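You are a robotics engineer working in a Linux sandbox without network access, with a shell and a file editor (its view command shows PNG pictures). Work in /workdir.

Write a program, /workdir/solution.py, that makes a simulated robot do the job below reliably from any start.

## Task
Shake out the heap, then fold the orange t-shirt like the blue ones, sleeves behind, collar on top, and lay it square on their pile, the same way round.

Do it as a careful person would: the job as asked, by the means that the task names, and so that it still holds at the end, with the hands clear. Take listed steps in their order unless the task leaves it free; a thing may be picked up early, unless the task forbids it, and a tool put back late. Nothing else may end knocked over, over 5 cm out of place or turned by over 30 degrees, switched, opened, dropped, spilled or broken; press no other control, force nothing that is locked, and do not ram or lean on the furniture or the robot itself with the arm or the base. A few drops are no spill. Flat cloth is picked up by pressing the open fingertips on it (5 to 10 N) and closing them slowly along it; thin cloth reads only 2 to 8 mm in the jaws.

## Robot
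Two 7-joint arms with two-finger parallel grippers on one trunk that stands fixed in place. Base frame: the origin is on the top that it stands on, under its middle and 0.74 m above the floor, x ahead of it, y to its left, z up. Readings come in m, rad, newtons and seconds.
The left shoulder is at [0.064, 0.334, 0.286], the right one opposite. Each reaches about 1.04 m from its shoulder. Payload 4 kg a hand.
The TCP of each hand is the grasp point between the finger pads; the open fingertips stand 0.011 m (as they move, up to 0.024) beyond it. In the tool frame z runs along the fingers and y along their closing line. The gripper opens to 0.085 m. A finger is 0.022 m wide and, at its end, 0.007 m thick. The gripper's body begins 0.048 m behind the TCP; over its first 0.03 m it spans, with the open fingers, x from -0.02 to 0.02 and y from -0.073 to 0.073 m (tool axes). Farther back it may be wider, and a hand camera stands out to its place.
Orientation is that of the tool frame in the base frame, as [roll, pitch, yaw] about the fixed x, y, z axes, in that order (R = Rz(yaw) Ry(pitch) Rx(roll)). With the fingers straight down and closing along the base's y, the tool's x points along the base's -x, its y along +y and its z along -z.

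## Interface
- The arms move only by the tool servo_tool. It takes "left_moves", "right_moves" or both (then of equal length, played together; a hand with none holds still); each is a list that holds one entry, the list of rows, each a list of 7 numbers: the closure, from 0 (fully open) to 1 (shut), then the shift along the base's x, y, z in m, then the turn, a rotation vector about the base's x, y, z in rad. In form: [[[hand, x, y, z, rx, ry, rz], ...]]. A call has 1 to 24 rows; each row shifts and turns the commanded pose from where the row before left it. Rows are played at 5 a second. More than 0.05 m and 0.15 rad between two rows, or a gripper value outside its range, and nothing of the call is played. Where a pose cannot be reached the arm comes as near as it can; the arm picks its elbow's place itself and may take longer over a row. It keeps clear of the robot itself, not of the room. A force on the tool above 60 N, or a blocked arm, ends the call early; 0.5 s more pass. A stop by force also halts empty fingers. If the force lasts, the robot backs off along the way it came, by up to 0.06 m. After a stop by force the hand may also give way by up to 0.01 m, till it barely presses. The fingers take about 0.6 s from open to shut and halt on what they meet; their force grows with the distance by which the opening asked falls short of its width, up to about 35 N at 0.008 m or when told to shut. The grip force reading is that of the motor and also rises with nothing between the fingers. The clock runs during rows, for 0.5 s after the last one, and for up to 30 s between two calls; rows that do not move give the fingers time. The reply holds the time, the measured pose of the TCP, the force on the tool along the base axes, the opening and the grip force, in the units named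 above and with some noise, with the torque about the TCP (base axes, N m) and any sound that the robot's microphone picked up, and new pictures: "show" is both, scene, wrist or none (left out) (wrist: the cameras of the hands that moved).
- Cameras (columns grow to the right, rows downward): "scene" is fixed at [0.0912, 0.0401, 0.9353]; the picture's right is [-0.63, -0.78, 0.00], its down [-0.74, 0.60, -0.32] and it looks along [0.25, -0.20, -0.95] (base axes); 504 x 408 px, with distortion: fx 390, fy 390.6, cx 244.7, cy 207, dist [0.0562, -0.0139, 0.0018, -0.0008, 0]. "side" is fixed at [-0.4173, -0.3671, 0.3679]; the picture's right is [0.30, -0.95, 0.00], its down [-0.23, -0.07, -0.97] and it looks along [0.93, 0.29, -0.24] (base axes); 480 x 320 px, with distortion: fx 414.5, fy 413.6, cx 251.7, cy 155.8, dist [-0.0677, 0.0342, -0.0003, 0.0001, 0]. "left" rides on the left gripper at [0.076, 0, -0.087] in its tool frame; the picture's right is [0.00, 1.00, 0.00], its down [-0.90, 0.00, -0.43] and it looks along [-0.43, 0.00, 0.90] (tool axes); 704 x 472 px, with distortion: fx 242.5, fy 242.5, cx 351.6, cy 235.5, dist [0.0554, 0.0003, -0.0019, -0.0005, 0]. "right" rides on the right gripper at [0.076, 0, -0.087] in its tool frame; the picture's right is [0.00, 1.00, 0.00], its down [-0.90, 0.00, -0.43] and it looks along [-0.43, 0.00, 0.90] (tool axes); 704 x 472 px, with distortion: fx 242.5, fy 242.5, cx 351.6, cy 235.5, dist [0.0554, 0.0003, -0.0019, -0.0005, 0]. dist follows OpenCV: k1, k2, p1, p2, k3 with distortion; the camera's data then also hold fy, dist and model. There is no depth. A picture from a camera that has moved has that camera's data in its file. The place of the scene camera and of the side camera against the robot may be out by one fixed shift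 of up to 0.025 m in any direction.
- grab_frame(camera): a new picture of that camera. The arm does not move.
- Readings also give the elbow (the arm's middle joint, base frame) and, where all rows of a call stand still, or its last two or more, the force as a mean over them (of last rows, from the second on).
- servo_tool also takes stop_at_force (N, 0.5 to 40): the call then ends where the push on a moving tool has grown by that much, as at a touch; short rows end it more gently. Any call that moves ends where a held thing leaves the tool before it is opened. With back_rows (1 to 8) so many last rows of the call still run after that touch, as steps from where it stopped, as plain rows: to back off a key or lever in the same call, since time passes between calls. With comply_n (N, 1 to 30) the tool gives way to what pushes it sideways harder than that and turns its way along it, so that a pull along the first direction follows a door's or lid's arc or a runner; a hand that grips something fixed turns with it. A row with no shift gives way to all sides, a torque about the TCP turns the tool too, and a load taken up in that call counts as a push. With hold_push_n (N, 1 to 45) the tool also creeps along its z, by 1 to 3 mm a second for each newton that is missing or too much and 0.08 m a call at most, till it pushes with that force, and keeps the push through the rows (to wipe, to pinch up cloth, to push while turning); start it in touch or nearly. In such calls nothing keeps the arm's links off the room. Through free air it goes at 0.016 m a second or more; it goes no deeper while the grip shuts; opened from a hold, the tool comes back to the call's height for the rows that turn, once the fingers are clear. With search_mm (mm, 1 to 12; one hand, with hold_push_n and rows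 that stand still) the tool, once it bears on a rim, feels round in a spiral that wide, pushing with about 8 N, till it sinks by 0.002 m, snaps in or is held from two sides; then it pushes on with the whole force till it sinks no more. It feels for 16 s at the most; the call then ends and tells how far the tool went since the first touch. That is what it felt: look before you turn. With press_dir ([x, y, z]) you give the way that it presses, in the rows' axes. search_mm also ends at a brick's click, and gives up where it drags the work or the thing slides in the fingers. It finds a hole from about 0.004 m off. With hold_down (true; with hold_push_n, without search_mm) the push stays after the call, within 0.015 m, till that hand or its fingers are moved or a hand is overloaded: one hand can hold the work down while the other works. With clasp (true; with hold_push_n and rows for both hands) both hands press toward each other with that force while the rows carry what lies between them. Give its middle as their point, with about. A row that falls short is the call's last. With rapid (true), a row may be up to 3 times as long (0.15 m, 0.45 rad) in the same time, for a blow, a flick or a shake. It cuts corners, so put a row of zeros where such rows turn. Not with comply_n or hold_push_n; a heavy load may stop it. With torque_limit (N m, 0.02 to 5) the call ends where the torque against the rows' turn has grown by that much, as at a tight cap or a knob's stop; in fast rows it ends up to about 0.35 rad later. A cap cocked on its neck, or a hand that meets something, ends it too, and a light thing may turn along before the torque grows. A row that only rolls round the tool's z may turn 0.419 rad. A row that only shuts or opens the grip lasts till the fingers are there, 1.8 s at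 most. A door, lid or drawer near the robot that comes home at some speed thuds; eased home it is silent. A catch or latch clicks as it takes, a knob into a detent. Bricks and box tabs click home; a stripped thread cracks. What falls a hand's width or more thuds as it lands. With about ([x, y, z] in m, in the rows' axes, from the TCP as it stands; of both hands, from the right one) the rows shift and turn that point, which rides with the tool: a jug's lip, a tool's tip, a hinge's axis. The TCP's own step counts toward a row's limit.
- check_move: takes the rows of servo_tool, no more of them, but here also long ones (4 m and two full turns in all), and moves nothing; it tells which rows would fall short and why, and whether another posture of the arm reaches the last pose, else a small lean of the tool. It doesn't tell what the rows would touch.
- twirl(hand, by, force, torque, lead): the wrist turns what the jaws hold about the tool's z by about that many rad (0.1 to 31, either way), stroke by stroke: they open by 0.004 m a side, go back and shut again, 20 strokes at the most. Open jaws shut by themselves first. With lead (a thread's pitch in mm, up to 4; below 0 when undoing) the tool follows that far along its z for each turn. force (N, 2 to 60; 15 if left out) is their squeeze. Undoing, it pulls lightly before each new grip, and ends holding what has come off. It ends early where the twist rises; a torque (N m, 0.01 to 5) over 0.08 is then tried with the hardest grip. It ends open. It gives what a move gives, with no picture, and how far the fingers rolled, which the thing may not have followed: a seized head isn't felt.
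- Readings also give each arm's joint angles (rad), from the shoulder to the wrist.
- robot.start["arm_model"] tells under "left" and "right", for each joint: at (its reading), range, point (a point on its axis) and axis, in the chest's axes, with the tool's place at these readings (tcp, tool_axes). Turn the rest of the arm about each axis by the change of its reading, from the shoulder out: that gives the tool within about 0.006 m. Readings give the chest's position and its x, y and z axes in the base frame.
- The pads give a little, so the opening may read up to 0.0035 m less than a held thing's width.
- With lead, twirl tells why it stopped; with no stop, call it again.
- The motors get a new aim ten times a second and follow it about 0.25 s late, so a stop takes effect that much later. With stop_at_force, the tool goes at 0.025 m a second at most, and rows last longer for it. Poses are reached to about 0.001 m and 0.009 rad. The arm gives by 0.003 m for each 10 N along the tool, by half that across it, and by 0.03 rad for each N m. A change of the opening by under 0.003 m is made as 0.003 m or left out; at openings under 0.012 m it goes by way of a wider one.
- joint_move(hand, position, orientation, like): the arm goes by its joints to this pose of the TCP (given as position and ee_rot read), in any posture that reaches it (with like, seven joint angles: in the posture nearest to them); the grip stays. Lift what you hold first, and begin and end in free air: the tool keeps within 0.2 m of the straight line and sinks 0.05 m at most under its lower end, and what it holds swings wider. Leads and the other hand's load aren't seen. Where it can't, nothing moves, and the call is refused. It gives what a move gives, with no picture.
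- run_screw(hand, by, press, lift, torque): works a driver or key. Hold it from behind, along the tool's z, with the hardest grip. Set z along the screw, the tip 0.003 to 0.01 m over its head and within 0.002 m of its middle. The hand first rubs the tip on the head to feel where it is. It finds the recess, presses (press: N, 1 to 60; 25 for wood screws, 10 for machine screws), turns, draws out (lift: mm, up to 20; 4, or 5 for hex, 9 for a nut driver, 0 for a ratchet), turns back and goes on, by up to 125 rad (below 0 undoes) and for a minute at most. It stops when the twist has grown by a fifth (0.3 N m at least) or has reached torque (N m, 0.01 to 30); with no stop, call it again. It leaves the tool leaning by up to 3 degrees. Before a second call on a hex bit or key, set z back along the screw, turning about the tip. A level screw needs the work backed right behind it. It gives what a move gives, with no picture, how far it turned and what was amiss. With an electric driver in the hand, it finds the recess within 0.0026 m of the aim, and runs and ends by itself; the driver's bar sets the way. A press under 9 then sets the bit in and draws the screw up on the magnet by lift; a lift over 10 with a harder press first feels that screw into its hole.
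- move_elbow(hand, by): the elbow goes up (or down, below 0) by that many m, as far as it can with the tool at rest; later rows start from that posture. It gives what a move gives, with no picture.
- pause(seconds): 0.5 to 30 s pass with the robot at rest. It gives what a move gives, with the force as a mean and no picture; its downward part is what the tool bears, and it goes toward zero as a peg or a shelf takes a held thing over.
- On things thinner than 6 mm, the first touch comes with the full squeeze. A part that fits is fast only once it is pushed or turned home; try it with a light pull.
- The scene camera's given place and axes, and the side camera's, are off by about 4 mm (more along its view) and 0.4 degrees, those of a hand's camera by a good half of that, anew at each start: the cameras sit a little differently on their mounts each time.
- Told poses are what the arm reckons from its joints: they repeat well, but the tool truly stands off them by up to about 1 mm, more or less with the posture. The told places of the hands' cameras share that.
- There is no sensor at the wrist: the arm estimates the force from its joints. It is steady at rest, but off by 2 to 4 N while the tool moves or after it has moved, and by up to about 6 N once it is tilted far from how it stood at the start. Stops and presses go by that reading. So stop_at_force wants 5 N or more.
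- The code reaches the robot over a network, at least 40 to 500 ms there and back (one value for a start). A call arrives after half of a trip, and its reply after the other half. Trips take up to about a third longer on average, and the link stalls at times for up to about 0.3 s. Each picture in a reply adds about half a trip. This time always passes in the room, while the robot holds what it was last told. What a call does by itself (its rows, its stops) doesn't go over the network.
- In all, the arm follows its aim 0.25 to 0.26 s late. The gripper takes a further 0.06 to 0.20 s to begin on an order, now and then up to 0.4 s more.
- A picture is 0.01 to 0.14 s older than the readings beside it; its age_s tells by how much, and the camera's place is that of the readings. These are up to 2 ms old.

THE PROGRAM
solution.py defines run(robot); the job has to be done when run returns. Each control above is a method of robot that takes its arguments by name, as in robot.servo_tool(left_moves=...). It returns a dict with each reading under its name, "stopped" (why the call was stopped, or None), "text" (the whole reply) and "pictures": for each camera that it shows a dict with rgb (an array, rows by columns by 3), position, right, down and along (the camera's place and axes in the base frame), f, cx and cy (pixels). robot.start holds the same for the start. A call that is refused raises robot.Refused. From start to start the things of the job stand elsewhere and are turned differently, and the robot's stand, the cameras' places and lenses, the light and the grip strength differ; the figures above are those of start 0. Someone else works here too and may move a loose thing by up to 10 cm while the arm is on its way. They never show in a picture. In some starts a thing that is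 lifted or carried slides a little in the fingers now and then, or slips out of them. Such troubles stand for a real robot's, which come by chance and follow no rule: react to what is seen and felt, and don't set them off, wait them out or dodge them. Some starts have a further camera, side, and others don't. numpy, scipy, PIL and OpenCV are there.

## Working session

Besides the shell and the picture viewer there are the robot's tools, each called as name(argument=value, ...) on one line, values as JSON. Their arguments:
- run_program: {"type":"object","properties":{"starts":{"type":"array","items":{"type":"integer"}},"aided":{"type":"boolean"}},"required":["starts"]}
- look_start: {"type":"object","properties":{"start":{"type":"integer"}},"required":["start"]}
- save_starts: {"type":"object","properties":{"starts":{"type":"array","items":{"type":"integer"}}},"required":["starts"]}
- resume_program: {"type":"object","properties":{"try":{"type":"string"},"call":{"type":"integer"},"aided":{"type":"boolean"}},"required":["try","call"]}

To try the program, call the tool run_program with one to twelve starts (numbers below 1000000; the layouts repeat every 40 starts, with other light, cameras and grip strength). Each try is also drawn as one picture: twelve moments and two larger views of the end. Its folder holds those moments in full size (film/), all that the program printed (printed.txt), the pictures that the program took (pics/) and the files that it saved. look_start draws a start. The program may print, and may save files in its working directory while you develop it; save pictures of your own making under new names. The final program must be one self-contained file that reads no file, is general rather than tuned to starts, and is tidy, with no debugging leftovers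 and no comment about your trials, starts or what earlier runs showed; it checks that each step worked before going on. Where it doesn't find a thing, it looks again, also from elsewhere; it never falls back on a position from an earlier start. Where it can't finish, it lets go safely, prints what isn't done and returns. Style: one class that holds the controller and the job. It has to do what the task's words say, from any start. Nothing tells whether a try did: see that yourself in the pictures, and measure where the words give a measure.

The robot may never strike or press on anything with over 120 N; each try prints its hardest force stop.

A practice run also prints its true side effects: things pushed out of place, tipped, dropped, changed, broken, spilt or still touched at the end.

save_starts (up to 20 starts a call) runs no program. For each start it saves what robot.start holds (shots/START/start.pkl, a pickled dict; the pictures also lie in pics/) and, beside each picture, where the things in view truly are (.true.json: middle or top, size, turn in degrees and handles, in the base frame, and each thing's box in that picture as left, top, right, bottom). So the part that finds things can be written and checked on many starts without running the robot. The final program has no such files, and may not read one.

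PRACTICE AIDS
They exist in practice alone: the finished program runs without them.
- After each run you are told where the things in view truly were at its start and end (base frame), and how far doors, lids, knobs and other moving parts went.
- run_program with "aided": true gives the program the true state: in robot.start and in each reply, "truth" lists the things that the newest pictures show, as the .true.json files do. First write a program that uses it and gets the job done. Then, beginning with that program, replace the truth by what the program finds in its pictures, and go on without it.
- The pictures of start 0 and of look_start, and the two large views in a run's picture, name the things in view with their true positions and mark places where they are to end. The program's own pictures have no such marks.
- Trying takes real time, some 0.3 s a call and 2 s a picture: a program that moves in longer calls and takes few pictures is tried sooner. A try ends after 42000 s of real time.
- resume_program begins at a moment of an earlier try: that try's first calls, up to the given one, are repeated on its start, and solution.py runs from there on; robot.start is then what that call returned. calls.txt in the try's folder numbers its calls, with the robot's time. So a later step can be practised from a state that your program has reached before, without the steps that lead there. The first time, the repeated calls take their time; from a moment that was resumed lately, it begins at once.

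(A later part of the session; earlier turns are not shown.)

```bash
cd /workdir; wc -l dev/p/*; cat dev/p/1_head.py dev/p/2_*.py
```

```text
  249 dev/p/1_head.py
  273 dev/p/2_motion.py
  334 dev/p/3_vision.py
  180 dev/p/4_plan.py
  166 dev/p/5_hand.py
  316 dev/p/6_job.py
 1518 total
"""Shake out a heaped t-shirt, fold it like the ones on the pile and lay it on them.

The heap is drawn out by its ends, then laid down by the sleeves and by the hem till it
lies flat and face down. Its sides are folded in. Hung from its shoulders, it is then
laid on the pile hem first, out to the far edge and back, so that the collar ends on top.
"""
import itertools
import re
from collections import namedtuple

import cv2
import numpy as np
from numpy.linalg import norm
from scipy import ndimage
from scipy.spatial.distance import cdist
from scipy.spatial.transform import Rotation

# The arms. Lengths are in m and angles in rad, in the base frame.
HANDS = ("left", "right")
ORDERS = (HANDS, HANDS[::-1])
OTHER = {"left": "right", "right": "left"}
SIDE = {"left": 1, "right": -1}
SHOULDER = {hand: np.array([0.06, 0.33 * SIDE[hand], 0.2857]) for hand in HANDS}
UPPER_ARM, FOREARM, HAND = 0.4208, 0.3143, 0.3095
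OPEN = 0.085
HELD = 0.0012
YAW_RANGE = 2.65
IMPOSSIBLE = 120
TIME_LIMIT = 1500

# A pose is the TCP's place, the heading of the hand camera's side, the tilt of the
# wrist from the vertical as a vector along the table, and the opening of the jaws.
XY, XYZ, Z, YAW, LEAN, GAP = slice(0, 2), slice(0, 3), 2, 3, slice(4, 6), 6
LEANS = np.array([lean for lean in itertools.product(np.arange(-7, 8) * 0.13, repeat=2)
                  if norm(lean) < 0.95])

# Balls that cover a hand: towards its camera, across the jaws, towards the wrist, radius.
HAND_BALLS = np.array([
    (0, 0, 0, 0.018), (0, 0.03, 0.05, 0.026), (0, -0.03, 0.05, 0.026), (0, 0, 0.09, 0.042),
    (0, 0, 0.14, 0.042), (0, 0, 0.2, 0.04), (0, 0, 0.255, 0.043), (0, 0, 0.31, 0.058),
    (0.078, 0, 0.095, 0.025), (0.055, 0.022, 0.165, 0.028), (0.055, -0.022, 0.165, 0.028)])
ARM_RADII = np.r_[HAND_BALLS[:, 3], 0.046, 0.05, 0.056, 0.08, 0.058, 0.054, 0.05, 0.05]
IN_HAND, IN_UPPER_ARM = slice(0, len(HAND_BALLS)), slice(-3, None)

# Balls that cover the camera post and the foot of each arm: x, y, z, radius.
POST = np.array([(0, 0, 0.02, 0.046)]
                + [(x, 0, 0.09, 0.025) for x in np.arange(-0.09, 0.07, 0.0375)]
                + [(-0.28 * (z - 0.1), 0, z, 0.024) for z in np.arange(0.14, 0.85, 0.05)])
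FEET = np.array([(*SHOULDER[hand][XY], z, radius) for hand in HANDS
                 for z, radius in ((0.04, 0.05), (0.11, 0.05), (0.18, 0.05), (0.2857, 0.065))])
STAND = np.r_[POST, FEET]
UPRIGHTS = np.array([(0, 0), SHOULDER["left"][XY], SHOULDER["right"][XY]])

# The shirt lying flat, x across it and y from the hem to the collar.
HALF_WIDTH, LENGTH, STAR = 0.157, 0.42, np.array([0.0, 0.265])
HALF_OUTLINE = [(HALF_WIDTH, 0), (HALF_WIDTH, 0.255), (0.19, 0.248), (0.225, 0.335),
                (0.125, 0.385), (0.048, LENGTH), (0.02, 0.405)]
OUTLINE = np.array(HALF_OUTLINE + [(-x, y) for x, y in HALF_OUTLINE[::-1]])
CORNERS = np.array([(-HALF_WIDTH, 0), (HALF_WIDTH, 0)])
CUFFS = np.array([(-0.215, 0.315), (0.215, 0.315)])
FOLD_LINE = 0.091
PILE_HEIGHT = 0.042

# Pictures are redrawn as seen from above, on this grid.
CELL = 0.002
GRID = np.stack(np.meshgrid(np.arange(-0.2, 0.8, CELL), np.arange(-0.7, 0.7, CELL),
                            indexing="ij"), -1)
UPRIGHT_DISTANCE = norm(GRID[..., None, :] - UPRIGHTS, axis=-1).min(-1)

# A place to pinch and the heading from it out of the cloth. At a tip the jaws close
# across that heading. At an edge they close along it, and only the outer finger moves.
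Spot = namedtuple("Spot", "point out at_edge gap")
View = namedtuple("View", "rgb warmth seen table orange blue white")
Cloth = namedtuple("Cloth", "mask points outline star view")
Pile = namedtuple("Pile", "centre collar size")
Shape = namedtuple("Shape", "match face_up corners cuffs")
Flat = namedtuple("Flat", "hem ahead share")
Plan = namedtuple("Plan", "cost spots grasps choice")

# Where hands end a drag, its direction, and 1 or -1 as the first point is left or right.
Lay = namedtuple("Lay", "end drag side")
Laid = namedtuple("Laid", "hold lay")

# A way to hold the shirt and drag it down. It gives the most distance between the hands,
# the length that hangs, how far the held tips point ahead, and the sides allowed with their
# costs. The rest is in the lay's axes, for side 1: the boxes that need free table (half
# width, front, rear, weight), and the pairs of points to be pinched later. These are tips
# unless the way out of their edge is given. If handed, the first is the left hand's.
Hold = namedtuple("Hold", "span drop splay sides boxes pairs")
Pair = namedtuple("Pair", "first second out handed", defaults=(None, False))
BY_ONE_TIP = Hold(
    0.0, 0.46, 1.57, sides=((1, 0),),
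    boxes=((0.05, -0.05, -0.3, 0.1), (0.05, -0.33, -0.47, 0.3)),
    pairs=(Pair((0, 0), (0, -0.44)), Pair((0.04, 0), (0.04, -0.35)),
           Pair((-0.04, 0), (-0.04, -0.35))))
BY_A_FLAP = BY_ONE_TIP._replace(drop=0.45)
ROPES = (BY_ONE_TIP, BY_A_FLAP)
BY_THE_ENDS = Hold(
    0.5, 0.27, 0.0, sides=((1, 0), (-1, 0)),
    boxes=((0.235, 0.01, -0.1, 0.03), (0.13, -0.14, -0.29, 0.05)),
    pairs=(Pair((-0.22, -0.02), (0.1, -0.27)), Pair((-0.1, -0.27), (0.22, -0.02))))
BY_THE_SLEEVES = Hold(
    0.44, 0.3, 0.0, sides=((1, 0), (-1, 4)),
    boxes=((0.21, 0.01, -0.04, 0.02), (0.15, -0.08, -0.22, 0.03), (0.16, -0.27, -0.32, 0.2)),
    pairs=(Pair((-0.135, -0.27), (0.135, -0.27), (0, -1), True),))
BY_THE_HEM = Hold(
    0.305, 0.4, 0.8, sides=((-1, 0),),
    boxes=((0.1, 0.02, -0.37, 0.3), (0.155, 0.02, -0.33, 0.06), (0.21, -0.25, -0.32, 0.02),
           (0.05, -0.395, -0.395, 0.3)),
    pairs=(Pair((0.13, 0), (0.175, -0.28), (1, 0)), Pair((-0.13, 0), (-0.175, -0.28), (-1, 0)),
           Pair((-0.072, -0.352), (0.072, -0.352), (0, -1), True)))
TO_CHANGE_HANDS = Hold(
    0.305, 0.4, 0.8, sides=((1, 2), (-1, 0)),
    boxes=((0.15, 0.02, -0.08, 0.2), (0.15, -0.12, -0.3, 0.02), (0.05, -0.38, -0.38, 0.02)),
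    pairs=(Pair((-0.135, 0), (0.135, 0), (0, 1), True),))
BY_THE_SHOULDERS = Hold(
    0.15, 0.41, None, sides=((1, 0),),
    boxes=((0.1, 0.04, -0.38, 0.3), (0.15, 0, -0.38, 0.03)),
    pairs=(Pair((0.12, -0.06), (0.12, -0.36), (1, 0)), Pair((-0.12, -0.06), (-0.12, -0.36), (-1, 0)),
           Pair((-0.072, 0), (0.072, 0), (0, 1), True)))


class Setback(Exception):
    """A step did not have the effect that the next one needs."""


def wrap(angle):
    return (angle + np.pi) % (2 * np.pi) - np.pi


def unit(vector):
    return vector / np.maximum(norm(vector, axis=-1, keepdims=True), 1e-9)


def heading(vector):
    return np.arctan2(vector[..., 1], vector[..., 0])


def bearing(line):
    """The heading of a line from the right hand to the left, with no jump unless they cross."""
    return np.pi / 2 + wrap(heading(line) - np.pi / 2)


def towards(angle):
    return np.stack([np.cos(angle), np.sin(angle)], -1)


def left_of(vector):
    return np.stack([-vector[..., 1], vector[..., 0]], -1)


def place(origin, ahead, points):
    """Base coordinates of points given as (to the right, ahead) from an origin."""
    points = np.asarray(points, float)
    return origin + points[..., 1:] * ahead - points[..., :1] * left_of(ahead)


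def local(origin, ahead, points):
    """The inverse of place."""
    offset = points - origin
    return np.stack([-(offset * left_of(ahead)).sum(-1), (offset * ahead).sum(-1)], -1)


def excess(amount, scale):
    """A penalty for the part of an amount that lies above zero."""
    return (np.maximum(amount, 0) / scale) ** 2


def tangle(left, right):
    """A penalty for arms that come close, seen from above, with hands at these places."""
    shares = np.array([[0.4], [0.6], [0.8], [1]])
    left, right = (SHOULDER[hand][XY] + shares * (at[..., None, :] - SHOULDER[hand][XY])
                   for hand, at in zip(HANDS, (left, right)))
    return excess(0.125 - norm(left[..., None, :] - right[..., None, :, :], axis=-1)
                  .min((-1, -2)), 0.02)


def lookup(image, points):
    """The values of an image on the grid at places on the table."""
    index = np.rint((points - GRID[0, 0]) / CELL).astype(int)
    index = np.clip(index, 0, np.array(GRID.shape[:2]) - 1)
    return image[index[..., 0], index[..., 1]]


def disc(radius):
    return cv2.getStructuringElement(cv2.MORPH_ELLIPSE, (2 * round(radius / CELL) + 1,) * 2)


def grown(mask, radius):
    return cv2.dilate(mask.astype(np.uint8), disc(radius)) > 0


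def despeckled(mask, radius):
    return cv2.morphologyEx(mask.astype(np.uint8), cv2.MORPH_OPEN, disc(radius)) > 0


def largest(mask):
    labels, count = ndimage.label(mask)
    return labels == 1 + np.argmax(np.bincount(labels.ravel())[1:]) if count else mask


def hull(mask):
    filled = np.zeros(mask.shape, np.uint8)
    if mask.any():
        cv2.fillConvexPoly(filled, cv2.convexHull(cv2.findNonZero(mask.astype(np.uint8))), 1)
    return filled > 0


def area(mask):
    return np.count_nonzero(mask) * CELL ** 2


def pose(xy, z, yaw=0.0, lean=(0, 0), gap=OPEN):
    return np.r_[xy, z, yaw, lean, gap]


def moved(start, xy=None, z=None, yaw=None, lean=None, gap=None):
    """A copy of a pose, or of many, with some parts replaced."""
    result = np.array(start, float)
    for part, value in ((XY, xy), (Z, z), (YAW, yaw), (LEAN, lean), (GAP, gap)):
        if value is not None:
            result[..., part] = value
    return result


def rotation(poses):
    yaw, lean = poses[..., YAW, None], poses[..., LEAN]
    tilt = Rotation.from_rotvec(np.concatenate([left_of(lean), 0 * yaw], -1))
    return tilt * Rotation.from_rotvec(yaw * [0, 0, 1]) * Rotation.from_rotvec([np.pi, 0, 0])


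def fingertip(gap):
    """How far the fingertips stand beyond the TCP at an opening."""
    return np.sqrt(0.057 ** 2 - (gap / 2 - 0.006) ** 2) - 0.0327


def subdivided(starts, ways, step, turn):
    """Poses from the starts through the ways, no more than a step and a turn apart."""
    full = {hand: np.vstack([starts[hand], way]) for hand, way in ways.items()}
    counts = 0
    for way in full.values():
        change = np.diff(way, axis=0)
        tilt = norm(change[:, LEAN], axis=1)
        swing = np.hypot(abs(change[:, YAW]) + 0.45 * tilt, tilt)
        counts = np.maximum(counts, np.maximum(norm(change[:, XYZ], axis=1) / step, swing / turn))
    times = np.concatenate([index + np.linspace(0, 1, int(count) + 2)[1:]
                            for index, count in enumerate(counts)])
    return {hand: np.stack([np.interp(times, np.arange(len(way)), column) for column in way.T], 1)
            for hand, way in full.items()}


class ShirtFolder:
    """Drives both arms through the job."""

    def __init__(self, robot):
        self.robot = robot
        self.reading = robot.start
        self.at = {hand: self.measured(hand) for hand in HANDS}
        self.tint = {}
        self.edge_distance = np.ones(GRID.shape[:2])
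        self.ease = None
        self.pile = None
        self.places = {}
        self.shapes = self.folded_shapes()
        self.centre = None
        self.lays = []
        self.last = None
        self.setbacks = 0
        self.random = np.random.default_rng(0)

    # The model of the arms

    @staticmethod
    def limbs(hand, poses):
        """The centres of the balls that cover an arm with its elbow up."""
        lean, yaw = poses[..., LEAN], poses[..., YAW]
        tilt = norm(lean, axis=-1, keepdims=True)
        up = np.concatenate([lean * np.sinc(tilt / np.pi), np.cos(tilt)], -1)
        out = np.stack([np.cos(yaw), np.sin(yaw), 0 * yaw], -1)
        out -= (out * up).sum(-1, keepdims=True) / (1 + up[..., 2:]) * (up + [0, 0, 1])
        axes = np.stack([out, np.cross(up, out), up], -2)
        wrist = poses[..., XYZ] + HAND * up
        reach = norm(wrist - SHOULDER[hand], axis=-1, keepdims=True)
        ray = (wrist - SHOULDER[hand]) / reach
        along = np.minimum((UPPER_ARM ** 2 - FOREARM ** 2 + reach ** 2) / (2 * reach), UPPER_ARM)
        elbow = (SHOULDER[hand] + ray * along
                 + unit([0, 0, 1] - ray * ray[..., 2:]) * np.sqrt(UPPER_ARM ** 2 - along ** 2))
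        arm = ([wrist + (elbow - wrist) * share for share in (0.25, 0.5, 0.75, 1)]
               + [elbow + (SHOULDER[hand] - elbow) * share for share in (0.2, 0.4, 0.6, 0.8)])
        return np.concatenate([poses[..., None, XYZ] + HAND_BALLS[:, :3] @ axes,
                               np.stack(arm, -2)], -2)

    def strain(self, hand, poses):
        """How near each pose brings an arm to its limits, the stand or the room around."""
        balls = self.limbs(hand, poses)
        tip, wrist, elbow = balls[:, 0], balls[:, 7], balls[:, -5]
        reach = norm(wrist - SHOULDER[hand], axis=1)
        bend = np.arccos(np.clip((unit(wrist - elbow) * unit(tip - wrist)).sum(1), -1, 1))
        arm = wrist[:, XY] - SHOULDER[hand][XY]
        twist = poses[:, YAW] - heading(arm)
        gaps = (cdist(balls.reshape(-1, 3), STAND[:, :3]).reshape(len(poses), -1, len(STAND))
                - ARM_RADII[:, None] - STAND[:, 3])
        own = (norm(balls[:, :4, None] - balls[:, None, IN_UPPER_ARM], axis=-1)
               - ARM_RADII[:4, None] - ARM_RADII[IN_UPPER_ARM])
        gap = np.min([gaps[:, IN_HAND].min((1, 2)), gaps[:, :, :len(POST)].min((1, 2)),
                      own.min((1, 2)), (balls[:, 3:, 2] - ARM_RADII[3:]).min(1)], 0)
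        in_plan = balls[:, IN_HAND, XY]
        astray = ARM_RADII[IN_HAND] + np.minimum(
            -lookup(self.edge_distance, in_plan) - 0.035,
            norm(in_plan - SHOULDER[hand][XY], axis=-1) - 0.46)
        return (excess(0.265 - reach, 0.006) + excess(reach - 0.7, 0.008)
                + excess(bend - 1.9, 0.04) + excess(abs(twist) - YAW_RANGE, 0.1)
                + excess(0.17 - norm(arm, axis=1), 0.02) + excess(abs(heading(arm)) - 1.7, 0.1)
                + excess(0.028 - gap, 0.007) + excess(0.012 - gap, 0.0007)
                + excess(astray.max(1), 0.007))

    def crowding(self, left, right):
        """How near the arms come to each other, for each pair of their poses."""
        distances = cdist(self.limbs("left", left).reshape(-1, 3),
                          self.limbs("right", right).reshape(-1, 3))
        gap = (distances.reshape(len(left), len(ARM_RADII), len(right), -1)
               - ARM_RADII[:, None, None] - ARM_RADII).min((1, 3))
        crossing = np.minimum(tangle(left[:, None, XY], right[:, XY]), 12)
        return excess(0.035 - gap, 0.008) + excess(0.012 - gap, 0.0007) + crossing

    def ease_map(self, hand):
        """The least strain of a hand over the table, coarsely, at three heights."""
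        places = GRID[::10, ::10].reshape(-1, 2)
        outward = unit(places - SHOULDER[hand][XY])
        poses = np.zeros((len(places), 7))
        maps = []
        for z in (0.03, 0.22, 0.42):
            costs = [3 * tilt ** 2 + self.strain(hand, moved(
                poses, places, z, heading(outward) + turn, outward * tilt))
                for tilt in np.arange(-0.8, 0.7, 0.16) for turn in (-1.5, 1.5)]
            coarse = np.minimum(np.min(costs, 0), 30).reshape(GRID[::10, ::10].shape[:2])
            maps.append(ndimage.map_coordinates(
                coarse, np.indices(GRID.shape[:2]) / 10, order=1, mode="nearest"))
        return maps

    # Moving

    def measured(self, hand):
        place_now = np.array(self.reading[hand + "_position"], float)
        turn = Rotation.from_euler("xyz", self.reading[hand + "_ee_rot"])
        up = -turn.apply([0, 0, 1])
        lean = unit(up[XY]) * np.arccos(np.clip(up[Z], -1, 1))
        yaw = heading((Rotation.from_rotvec(np.r_[-left_of(lean), 0]) * turn).apply([1, 0, 0]))
        rough = (heading(place_now + HAND * up - SHOULDER[hand])
                 - SIDE[hand] * self.reading[hand + "_joint angles"][6])
        gap = 0.0 if self.reading[hand + "_grip_width"] < 0.012 else OPEN
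        return pose(place_now[XY], place_now[Z], rough + wrap(yaw - rough), lean, gap)

    def holds(self, hand):
        return self.at[hand][GAP] == 0 and self.reading[hand + "_grip_width"] > HELD

    def route(self, ways, start=None, fixed_end=False):
        """Lean the hands along their ways so that the arms reach and keep clear.

        The leans given in the ways are wishes. Returns the cost and the new ways.
        """
        start = start or self.at
        ways = subdivided(start, ways, 0.14, 0.8)
        count = len(next(iter(ways.values())))
        options, costs = {}, {}
        for hand in HANDS:
            options[hand], costs[hand] = [start[hand][None]], [np.zeros(1)]
            for index in range(count):
                wish = ways[hand][index] if hand in ways else start[hand]
                if hand not in ways or (fixed_end and index == count - 1):
                    poses = wish[None]
                else:
                    poses = moved(np.tile(wish, (len(LEANS), 1)), lean=LEANS + wish[LEAN])
                cost = self.strain(hand, poses) + 3 * ((poses - wish) ** 2).sum(1)
                best = np.argsort(cost)[:14]
                options[hand].append(poses[best])
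                costs[hand].append(cost[best])
        total, links = np.zeros(1), []
        for index in range(1, count + 1):
            left, right = (8 * cdist(options[hand][index][:, LEAN],
                                     options[hand][index - 1][:, LEAN]) ** 2 for hand in HANDS)
            steps = left[:, None, :, None] + right[None, :, None, :]
            steps = steps.reshape(-1, len(total)) + total
            here = (self.crowding(options["left"][index], options["right"][index])
                    + costs["left"][index][:, None] + costs["right"][index])
            links.append(steps.argmin(1))
            total = steps.min(1) + here.ravel()
        state, chosen = total.argmin(), {hand: [] for hand in HANDS}
        for index in range(count, 0, -1):
            for hand, pick in zip(HANDS, divmod(state, len(options["right"][index]))):
                chosen[hand].insert(0, options[hand][index][pick])
            state = links[index - 1][state]
        return total.min() / np.sqrt(count), {hand: np.array(chosen[hand]) for hand in ways}

    def play(self, ways, step=0.047, **options):
        """Move hands through lists of poses. Returns why they did not arrive, if so.

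        A call ends at a row that falls short; the rest is played from where the hands are.
        """
        if step > 0.05:
            options["rapid"] = True
        patience, left_over = 5, True
        while left_over:
            ways = subdivided(self.at, ways, step, 0.42 if step > 0.05 else 0.14)
            moves = {}
            for hand, way in ways.items():
                part = np.vstack([self.at[hand], way[:24]])
                turns = (rotation(part[1:]) * rotation(part[:-1]).inv()).as_rotvec()
                rows = np.c_[np.clip(1 - part[1:, GAP] / OPEN, 0, 1),
                             np.diff(part[:, XYZ], axis=0), turns]
                moves[hand + "_moves"] = [rows.tolist()]
            self.reading = self.robot.servo_tool(**moves, **options)
            short = re.search(r"out of reach.*?row (\d+)", self.reading["text"])
            done = int(short[1]) if short else len(rows)
            aims = {hand: way[done - 1] for hand, way in ways.items()}
            self.at.update(aims)
            self.take_stock(bool(short or self.reading["stopped"]))
            if self.reading["stopped"]:
                return self.reading["stopped"]
            ways = {hand: way[done:] for hand, way in ways.items()}
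            left_over = len(next(iter(ways.values())))
            if short:
                patience -= 1
                miss = max(norm(self.at[hand][XYZ] - aims[hand][XYZ]) for hand in ways)
                if not patience or miss > (0.04 if left_over else 0.012):
                    return "an arm cannot go that way"
                self.raise_elbows()
        return None

    def take_stock(self, cut_short=False):
        """Adopt the measured poses, except where the commanded one is only loaded."""
        for hand, aim in self.at.items():
            now = self.measured(hand)
            loaded = aim[GAP] == 0 or aim[Z] < 0.075
            if cut_short or not loaded or norm(now[XYZ] - aim[XYZ]) > 0.009:
                self.at[hand] = moved(now, gap=aim[GAP])

    def move(self, ways, **options):
        """Play ways that have to run to their end and must not lose what is held."""
        holding = [hand for hand in ways if self.holds(hand) and ways[hand][-1][GAP] == 0]
        stopped = self.play(ways, **options)
        if stopped:
            raise Setback(stopped)
        if not all(self.holds(hand) for hand in holding):
            raise Setback("the shirt slipped from the fingers")

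    def arc(self, hand, goal, turning, tuck, height, leader):
        """A way round the shoulder, drawn in to `tuck`, after the leader's if there is one."""
        ends = np.array([self.at[hand], goal])
        arms = ends[:, XY] - SHOULDER[hand][XY]
        shares = np.linspace(0, 1, 7)
        if leader:
            shares = np.clip(np.linspace(0, 1.6, 10) - 0.6 * (hand != leader), 0, 1)
        radii = np.interp(shares, (0, 1), norm(arms, axis=1))
        radii -= np.maximum(radii - tuck, 0) * np.interp(shares, (0, 0.3, 0.7, 1), (0, 1, 1, 0))
        angles = np.interp(shares, (0, 1), heading(arms))
        way = ends[0] + shares[:, None] * (goal - ends[0])
        return np.vstack([moved(
            way, SHOULDER[hand][XY] + radii[:, None] * towards(angles), np.maximum(way[:, Z], height),
            angles + np.interp(shares, turning, ends[:, YAW] - heading(arms)), gap=goal[GAP]), goal])

    def travel(self, goals, fixed_end=True):
        """Bring empty hands to poses by the least strained of some arcs, or by the next best."""
        arcs = list(itertools.product(((0, 1), (0, 0.4), (0.6, 1)), (1.0, 0.33), (0.17, 0.33),
                                      (None, *goals) if len(goals) == 2 else (None,)))
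        for _ in range(3):
            self.raise_elbows()
            plans = []
            for arc in arcs:
                cost, ways = self.route({hand: self.arc(hand, goal, *arc)
                                         for hand, goal in goals.items()}, fixed_end=fixed_end)
                plans.append((cost + 0.1 * len(plans), arc, ways))
                if min(plan[0] for plan in plans) < 2 + 0.5 * len(plans):
                    break
            _, arc, ways = min(plans, key=lambda plan: plan[0])
            stopped = self.play(ways, step=0.11)
            if not stopped:
                return
            arcs.remove(arc)
        raise Setback(stopped)

    def raise_elbows(self):
        """Undo the drift of the elbows from their upright planes, with the hands at rest.

        An upper arm that has rolled far would flip over, so it is unwound instead.
        """
        for hand in HANDS:
            if norm(self.limbs(hand, self.at[hand])[-5] - self.reading[hand + "_elbow"]) < 0.06:
                continue
            if abs(self.reading[hand + "_joint angles"][2]) < 1.2:
                try:
                    self.reading = self.robot.move_elbow(hand=hand, by=0.2)
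                except self.robot.Refused:
                    continue
                self.take_stock()
            elif self.at[hand][Z] > 0.15 and not all(map(self.holds, HANDS)):
                self.square_arm(hand)

    def square_arm(self, hand):
        """Unwind the joints of an arm, in free air, to the posture that the model assumes."""
        if abs(self.reading[hand + "_joint angles"][2]) < 0.3:
            return
        here = self.at[hand]
        balls = self.limbs(hand, here) - SHOULDER[hand]
        arm = heading(balls[7])
        here = moved(here, yaw=np.clip(here[YAW], arm - 2.8, arm + 2.8))
        upper, fore, tool = (np.arctan2(link[XY] @ towards(arm), link[Z]) for link in
                             (balls[-5], balls[7] - balls[-5], balls[0] - balls[7]))
        like = [-SIDE[hand] * arm, upper, 0, wrap(fore - upper), 0, wrap(tool - fore),
                SIDE[hand] * (arm - here[YAW])]
        try:
            self.reading = self.robot.joint_move(
                hand=hand, position=here[XYZ].tolist(), like=[float(q) for q in like],
                orientation=rotation(here).as_euler("xyz").tolist())
        except self.robot.Refused:
            return
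        self.take_stock()

    @staticmethod
    def parked(hand):
        return pose((0.36, 0.5 * SIDE[hand]), 0.33)
```

```bash
cd /workdir; cat dev/p/4_*.py
```

```text
    # Planning

    def footing(self, points):
        """A penalty for fingertips at the table's edge, at the pile's edge or by the stand."""
        from_pile = self.pile_distance(points)
        return (excess(0.008 - lookup(self.edge_distance, points), 0.005)
                + excess(np.minimum(0.02 - from_pile, from_pile + 0.018), 0.002)
                + excess(0.07 - lookup(UPRIGHT_DISTANCE, points), 0.005))

    def clutter(self, points):
        """A penalty for cloth that would not lie on free table, a slight one if only just."""
        gaps = np.array([lookup(self.edge_distance, points), points[..., 0] + 0.04,
                         np.maximum(self.pile_distance(points), -0.05),
                         1.5 * (lookup(UPRIGHT_DISTANCE, points) - 0.058)])
        return (excess(0.018 - gaps, 0.012) + excess(0.11 - gaps, 0.09)).sum(0)

    @staticmethod
    def sweep(spot, grasps):
        """From the point of a pinch to the middle of the open jaws."""
        across = left_of(towards(grasps[..., YAW]))
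        outward = np.sign(across @ towards(spot.out))[..., None] * across
        return outward * spot.at_edge * spot.gap / 2

    def grasps(self, hand, spot):
        """Poses in which a hand can end a pinch, the best few either way round, and costs."""
        turn, tilt, shift, flip = np.array(list(itertools.product(
            np.linspace(-1, 1, 7) * (0.3 if spot.at_edge else 0.9), np.linspace(-0.48, 0.48, 9),
            (0, 0.012, 0.026), (0, np.pi)))).T
        arm = heading(spot.point - SHOULDER[hand][XY])
        yaw = arm + wrap(spot.out + spot.at_edge * np.pi / 2 + turn + flip - arm)
        points = spot.point - shift[:, None] * towards(spot.out)
        lean = towards(yaw) * tilt[:, None]
        z = self.ground(points) + 0.0255 * np.cos(tilt) + 0.008 * abs(tilt)
        poses = moved(np.zeros((len(yaw), 7)), points + 0.022 * lean, z, yaw, lean)
        middle, jaw = points + self.sweep(spot, poses), left_of(towards(yaw)) * spot.gap / 2
        costs = (self.strain(hand, poses) + 12 * tilt ** 2 + (shift / 0.012) ** 2
                 + (15 if spot.at_edge else 3) * turn ** 2
                 + self.footing(middle + jaw) + self.footing(middle - jaw)
                 + 200 * (self.ground(middle + jaw) != self.ground(middle - jaw)))
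        best = [np.argsort(np.where(flip == way, costs, np.inf))[:16] for way in (0, np.pi)]
        return [(poses[chosen], costs[chosen]) for chosen in best]

    def grasp_choices(self, spots):
        """The best grasps of the hands on their spots, for each way round of the hands."""
        options = [self.grasps(hand, spots[hand]) if hand in spots
                   else [(self.parked(hand)[None], np.zeros(1))] for hand in HANDS]
        for (left, left_costs), (right, right_costs) in itertools.product(*options):
            costs = left_costs[:, None] + right_costs + self.crowding(left, right)
            first, second = np.unravel_index(costs.argmin(), costs.shape)
            yield costs.min(), {"left": left[first], "right": right[second]}

    def plan(self, spots, choices, ways):
        """Choose hands and grasps for spots, and the best of some choices of what follows.

        `choices(hands)` lists costs and choices; `ways(spots, grasps, choice)` gives the
        hands' ways for one of them.
        """
        options = []
        for hands in itertools.permutations(HANDS, len(spots)):
            taken = dict(zip(hands, spots))
            options += [(cost + extra, taken, grasps, choice)
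                        for cost, grasps in self.grasp_choices(taken)
                        for extra, choice in choices(hands)]
        best = Plan(IMPOSSIBLE, None, None, None)
        for cost, taken, grasps, choice in sorted(options, key=lambda option: option[0])[:40]:
            if cost < best.cost - 0.5:
                cost += self.route(ways(taken, grasps, choice), grasps)[0]
                if cost < best.cost:
                    best = Plan(cost, taken, grasps, choice)
        return best

    def rate_lays(self, hold, hands):
        """Lays all over the table with rough costs: of the room, of later pinches, of the lay."""
        ends = GRID[::8, ::8][(self.edge_distance[::8, ::8] > 0.02) & (GRID[::8, ::8, 0] > 0.04)]
        index, angle, sides = (part.ravel() for part in np.meshgrid(
            np.arange(len(ends)), np.radians(np.arange(0, 360, 7.5)), np.arange(len(hold.sides))))
        side, room = np.array(hold.sides, float)[sides].T
        end, drag = ends[index], towards(angle)

        def at(x, y):
            return place(end, drag, np.c_[x * side, np.full(len(side), y)])

        def reach(level, places):
            cost = sum(lookup(self.ease[hand][level], places[hand]) for hand in places)
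            if level == 0:
                cost += sum(np.minimum(self.footing(point), 30) for point in places.values())
            return cost + (tangle(places["left"], places["right"]) if len(places) == 2 else 0)

        clutter = self.clutter(GRID)
        for half, front, rear, weight in hold.boxes:
            for x, y in itertools.product(np.linspace(-half, half, int(half / 0.025) + 2),
                                          np.linspace(front, rear, int((front - rear) / 0.05) + 2)):
                room += weight * lookup(clutter, at(x, y))
            keep = room < room.min() + 60
            end, drag, side, room = end[keep], drag[keep], side[keep], room[keep]
        later = sum(np.min([reach(0, dict(zip(order, (at(*pair.first), at(*pair.second)))))
                            for order in ORDERS[:2 - pair.handed]], 0) for pair in hold.pairs)
        effort = sum(reach(level, {hand: at(x * hold.span, -back)
                                   for hand, x in zip(hands, (-0.5, 0.5))}) / 2
                     for level, back in ((2, hold.drop + 0.02), (1, hold.drop / 2), (0, 0)))
        return Lay(end, drag, side), room, later, effort

    def later_cost(self, hold, lay):
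        """The cost of the pinches that follow a lay, if the shirt lands a little askew."""
        total = 0
        for pair, skew in itertools.product(hold.pairs, (-0.06, 0.06)):
            points = np.array(pair[:2])
            outs = [pair.out] * 2 if pair.out else points - points.mean(0)
            points, outs = (place(0, towards(heading(lay.drag) + skew), np.multiply(part, (lay.side, 1)))
                            for part in (points, outs))
            spots = [Spot(lay.end + point, heading(out), bool(pair.out), 0.045)
                     for point, out in zip(points, outs)]
            total += min(50, *(cost for order in ORDERS[:2 - pair.handed]
                               for cost, _ in self.grasp_choices(dict(zip(order, spots))))) / 2
        return total

    def lay_places(self, hold, hands):
        """The best few lays with their costs, the first hand holding the first point."""
        if (hold, hands) not in self.places:
            lays, room, later, effort = self.rate_lays(hold, hands)

            def unlike(index):
                return (norm(lays.end - lays.end[index], axis=1) + abs(lays.side - lays.side[index])
                        + 0.2 * norm(lays.drag - lays.drag[index], axis=1))

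            rough, exact = room + later + effort, np.full(len(room), np.inf)
            for count in range(30):
                best = rough.argmin()
                if rough[best] > exact.min() + 12 - count:
                    break
                exact[best] = room[best] + effort[best] + self.later_cost(
                    hold, Lay(*(part[best] for part in lays)))
                rough[unlike(best) < 0.025 + 0.03 * (exact[best] < rough[best] + 6)] = np.inf
            self.places[hold, hands] = [
                (exact[index] - effort[index], Lay(*(part[index] for part in lays)))
                for index in np.argsort(exact)[:7] if np.isfinite(exact[index])]
        return self.places[hold, hands]

    @staticmethod
    def hang_poses(spots, grasps, lay, span, splay, path):
        """Poses along a lay, whose path lists the distance back, the height and the pitch.

        The hands turn so that what they hold points outward, and ahead by `splay`; without
        it they turn with the line between them.
        """
        back, z, pitch = np.array(path).T
        ways = {}
        for hand, x in zip(spots, (-lay.side, lay.side)):
            grasp = grasps[hand]
            points = place(lay.end, lay.drag, np.c_[np.full(len(back), x * span / 2), -back])
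            if len(spots) == 2:
                line = SIDE[hand] * (grasp[XY] - grasps[OTHER[hand]][XY])
                turn = bearing(-x * SIDE[hand] * left_of(lay.drag)) - bearing(line)
            else:
                turn = np.diff(heading(np.array([grasp[XY], lay.end]) - SHOULDER[hand][XY]))[0]
            if splay is not None:
                out = heading(lay.drag) - x * (np.pi / 2 - splay)
                turn += np.clip(wrap(out - spots[hand].out - turn), -1.2, 1.2)
            arm = heading(points - SHOULDER[hand][XY])
            yaw = np.clip(grasp[YAW] + turn, arm - YAW_RANGE + 0.3, arm + YAW_RANGE - 0.3)
            ways[hand] = moved(np.zeros((len(back), 7)), points, z, yaw, pitch[:, None] * lay.drag)
        return ways

    @staticmethod
    def carry(starts, goals):
        """Ways that lift what the hands hold and turn it about its middle to new poses."""
        shares, rises = np.array([(0, 0.12), (0.1, 0.5), (0.3, 0.85), (0.55, 1), (0.8, 1), (1, 1)]).T
        middles = np.array([np.mean([poses[hand][XY] for hand in goals], 0)
                            for poses in (starts, goals)])
        ways = {}
        for hand, goal in goals.items():
            start = starts[hand]
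            arms = SIDE[hand] * (np.array([start[XY], goal[XY]]) - middles)
            arms = (np.interp(shares, (0, 1), norm(arms, axis=1))[:, None]
                    * towards(np.interp(shares, (0, 1), bearing(arms))))
            ways[hand] = moved(start + shares[:, None] * (goal - start),
                               middles[0] + shares[:, None] * (middles[1] - middles[0])
                               + SIDE[hand] * arms, start[Z] + rises * (goal[Z] - start[Z]))
        return ways
```

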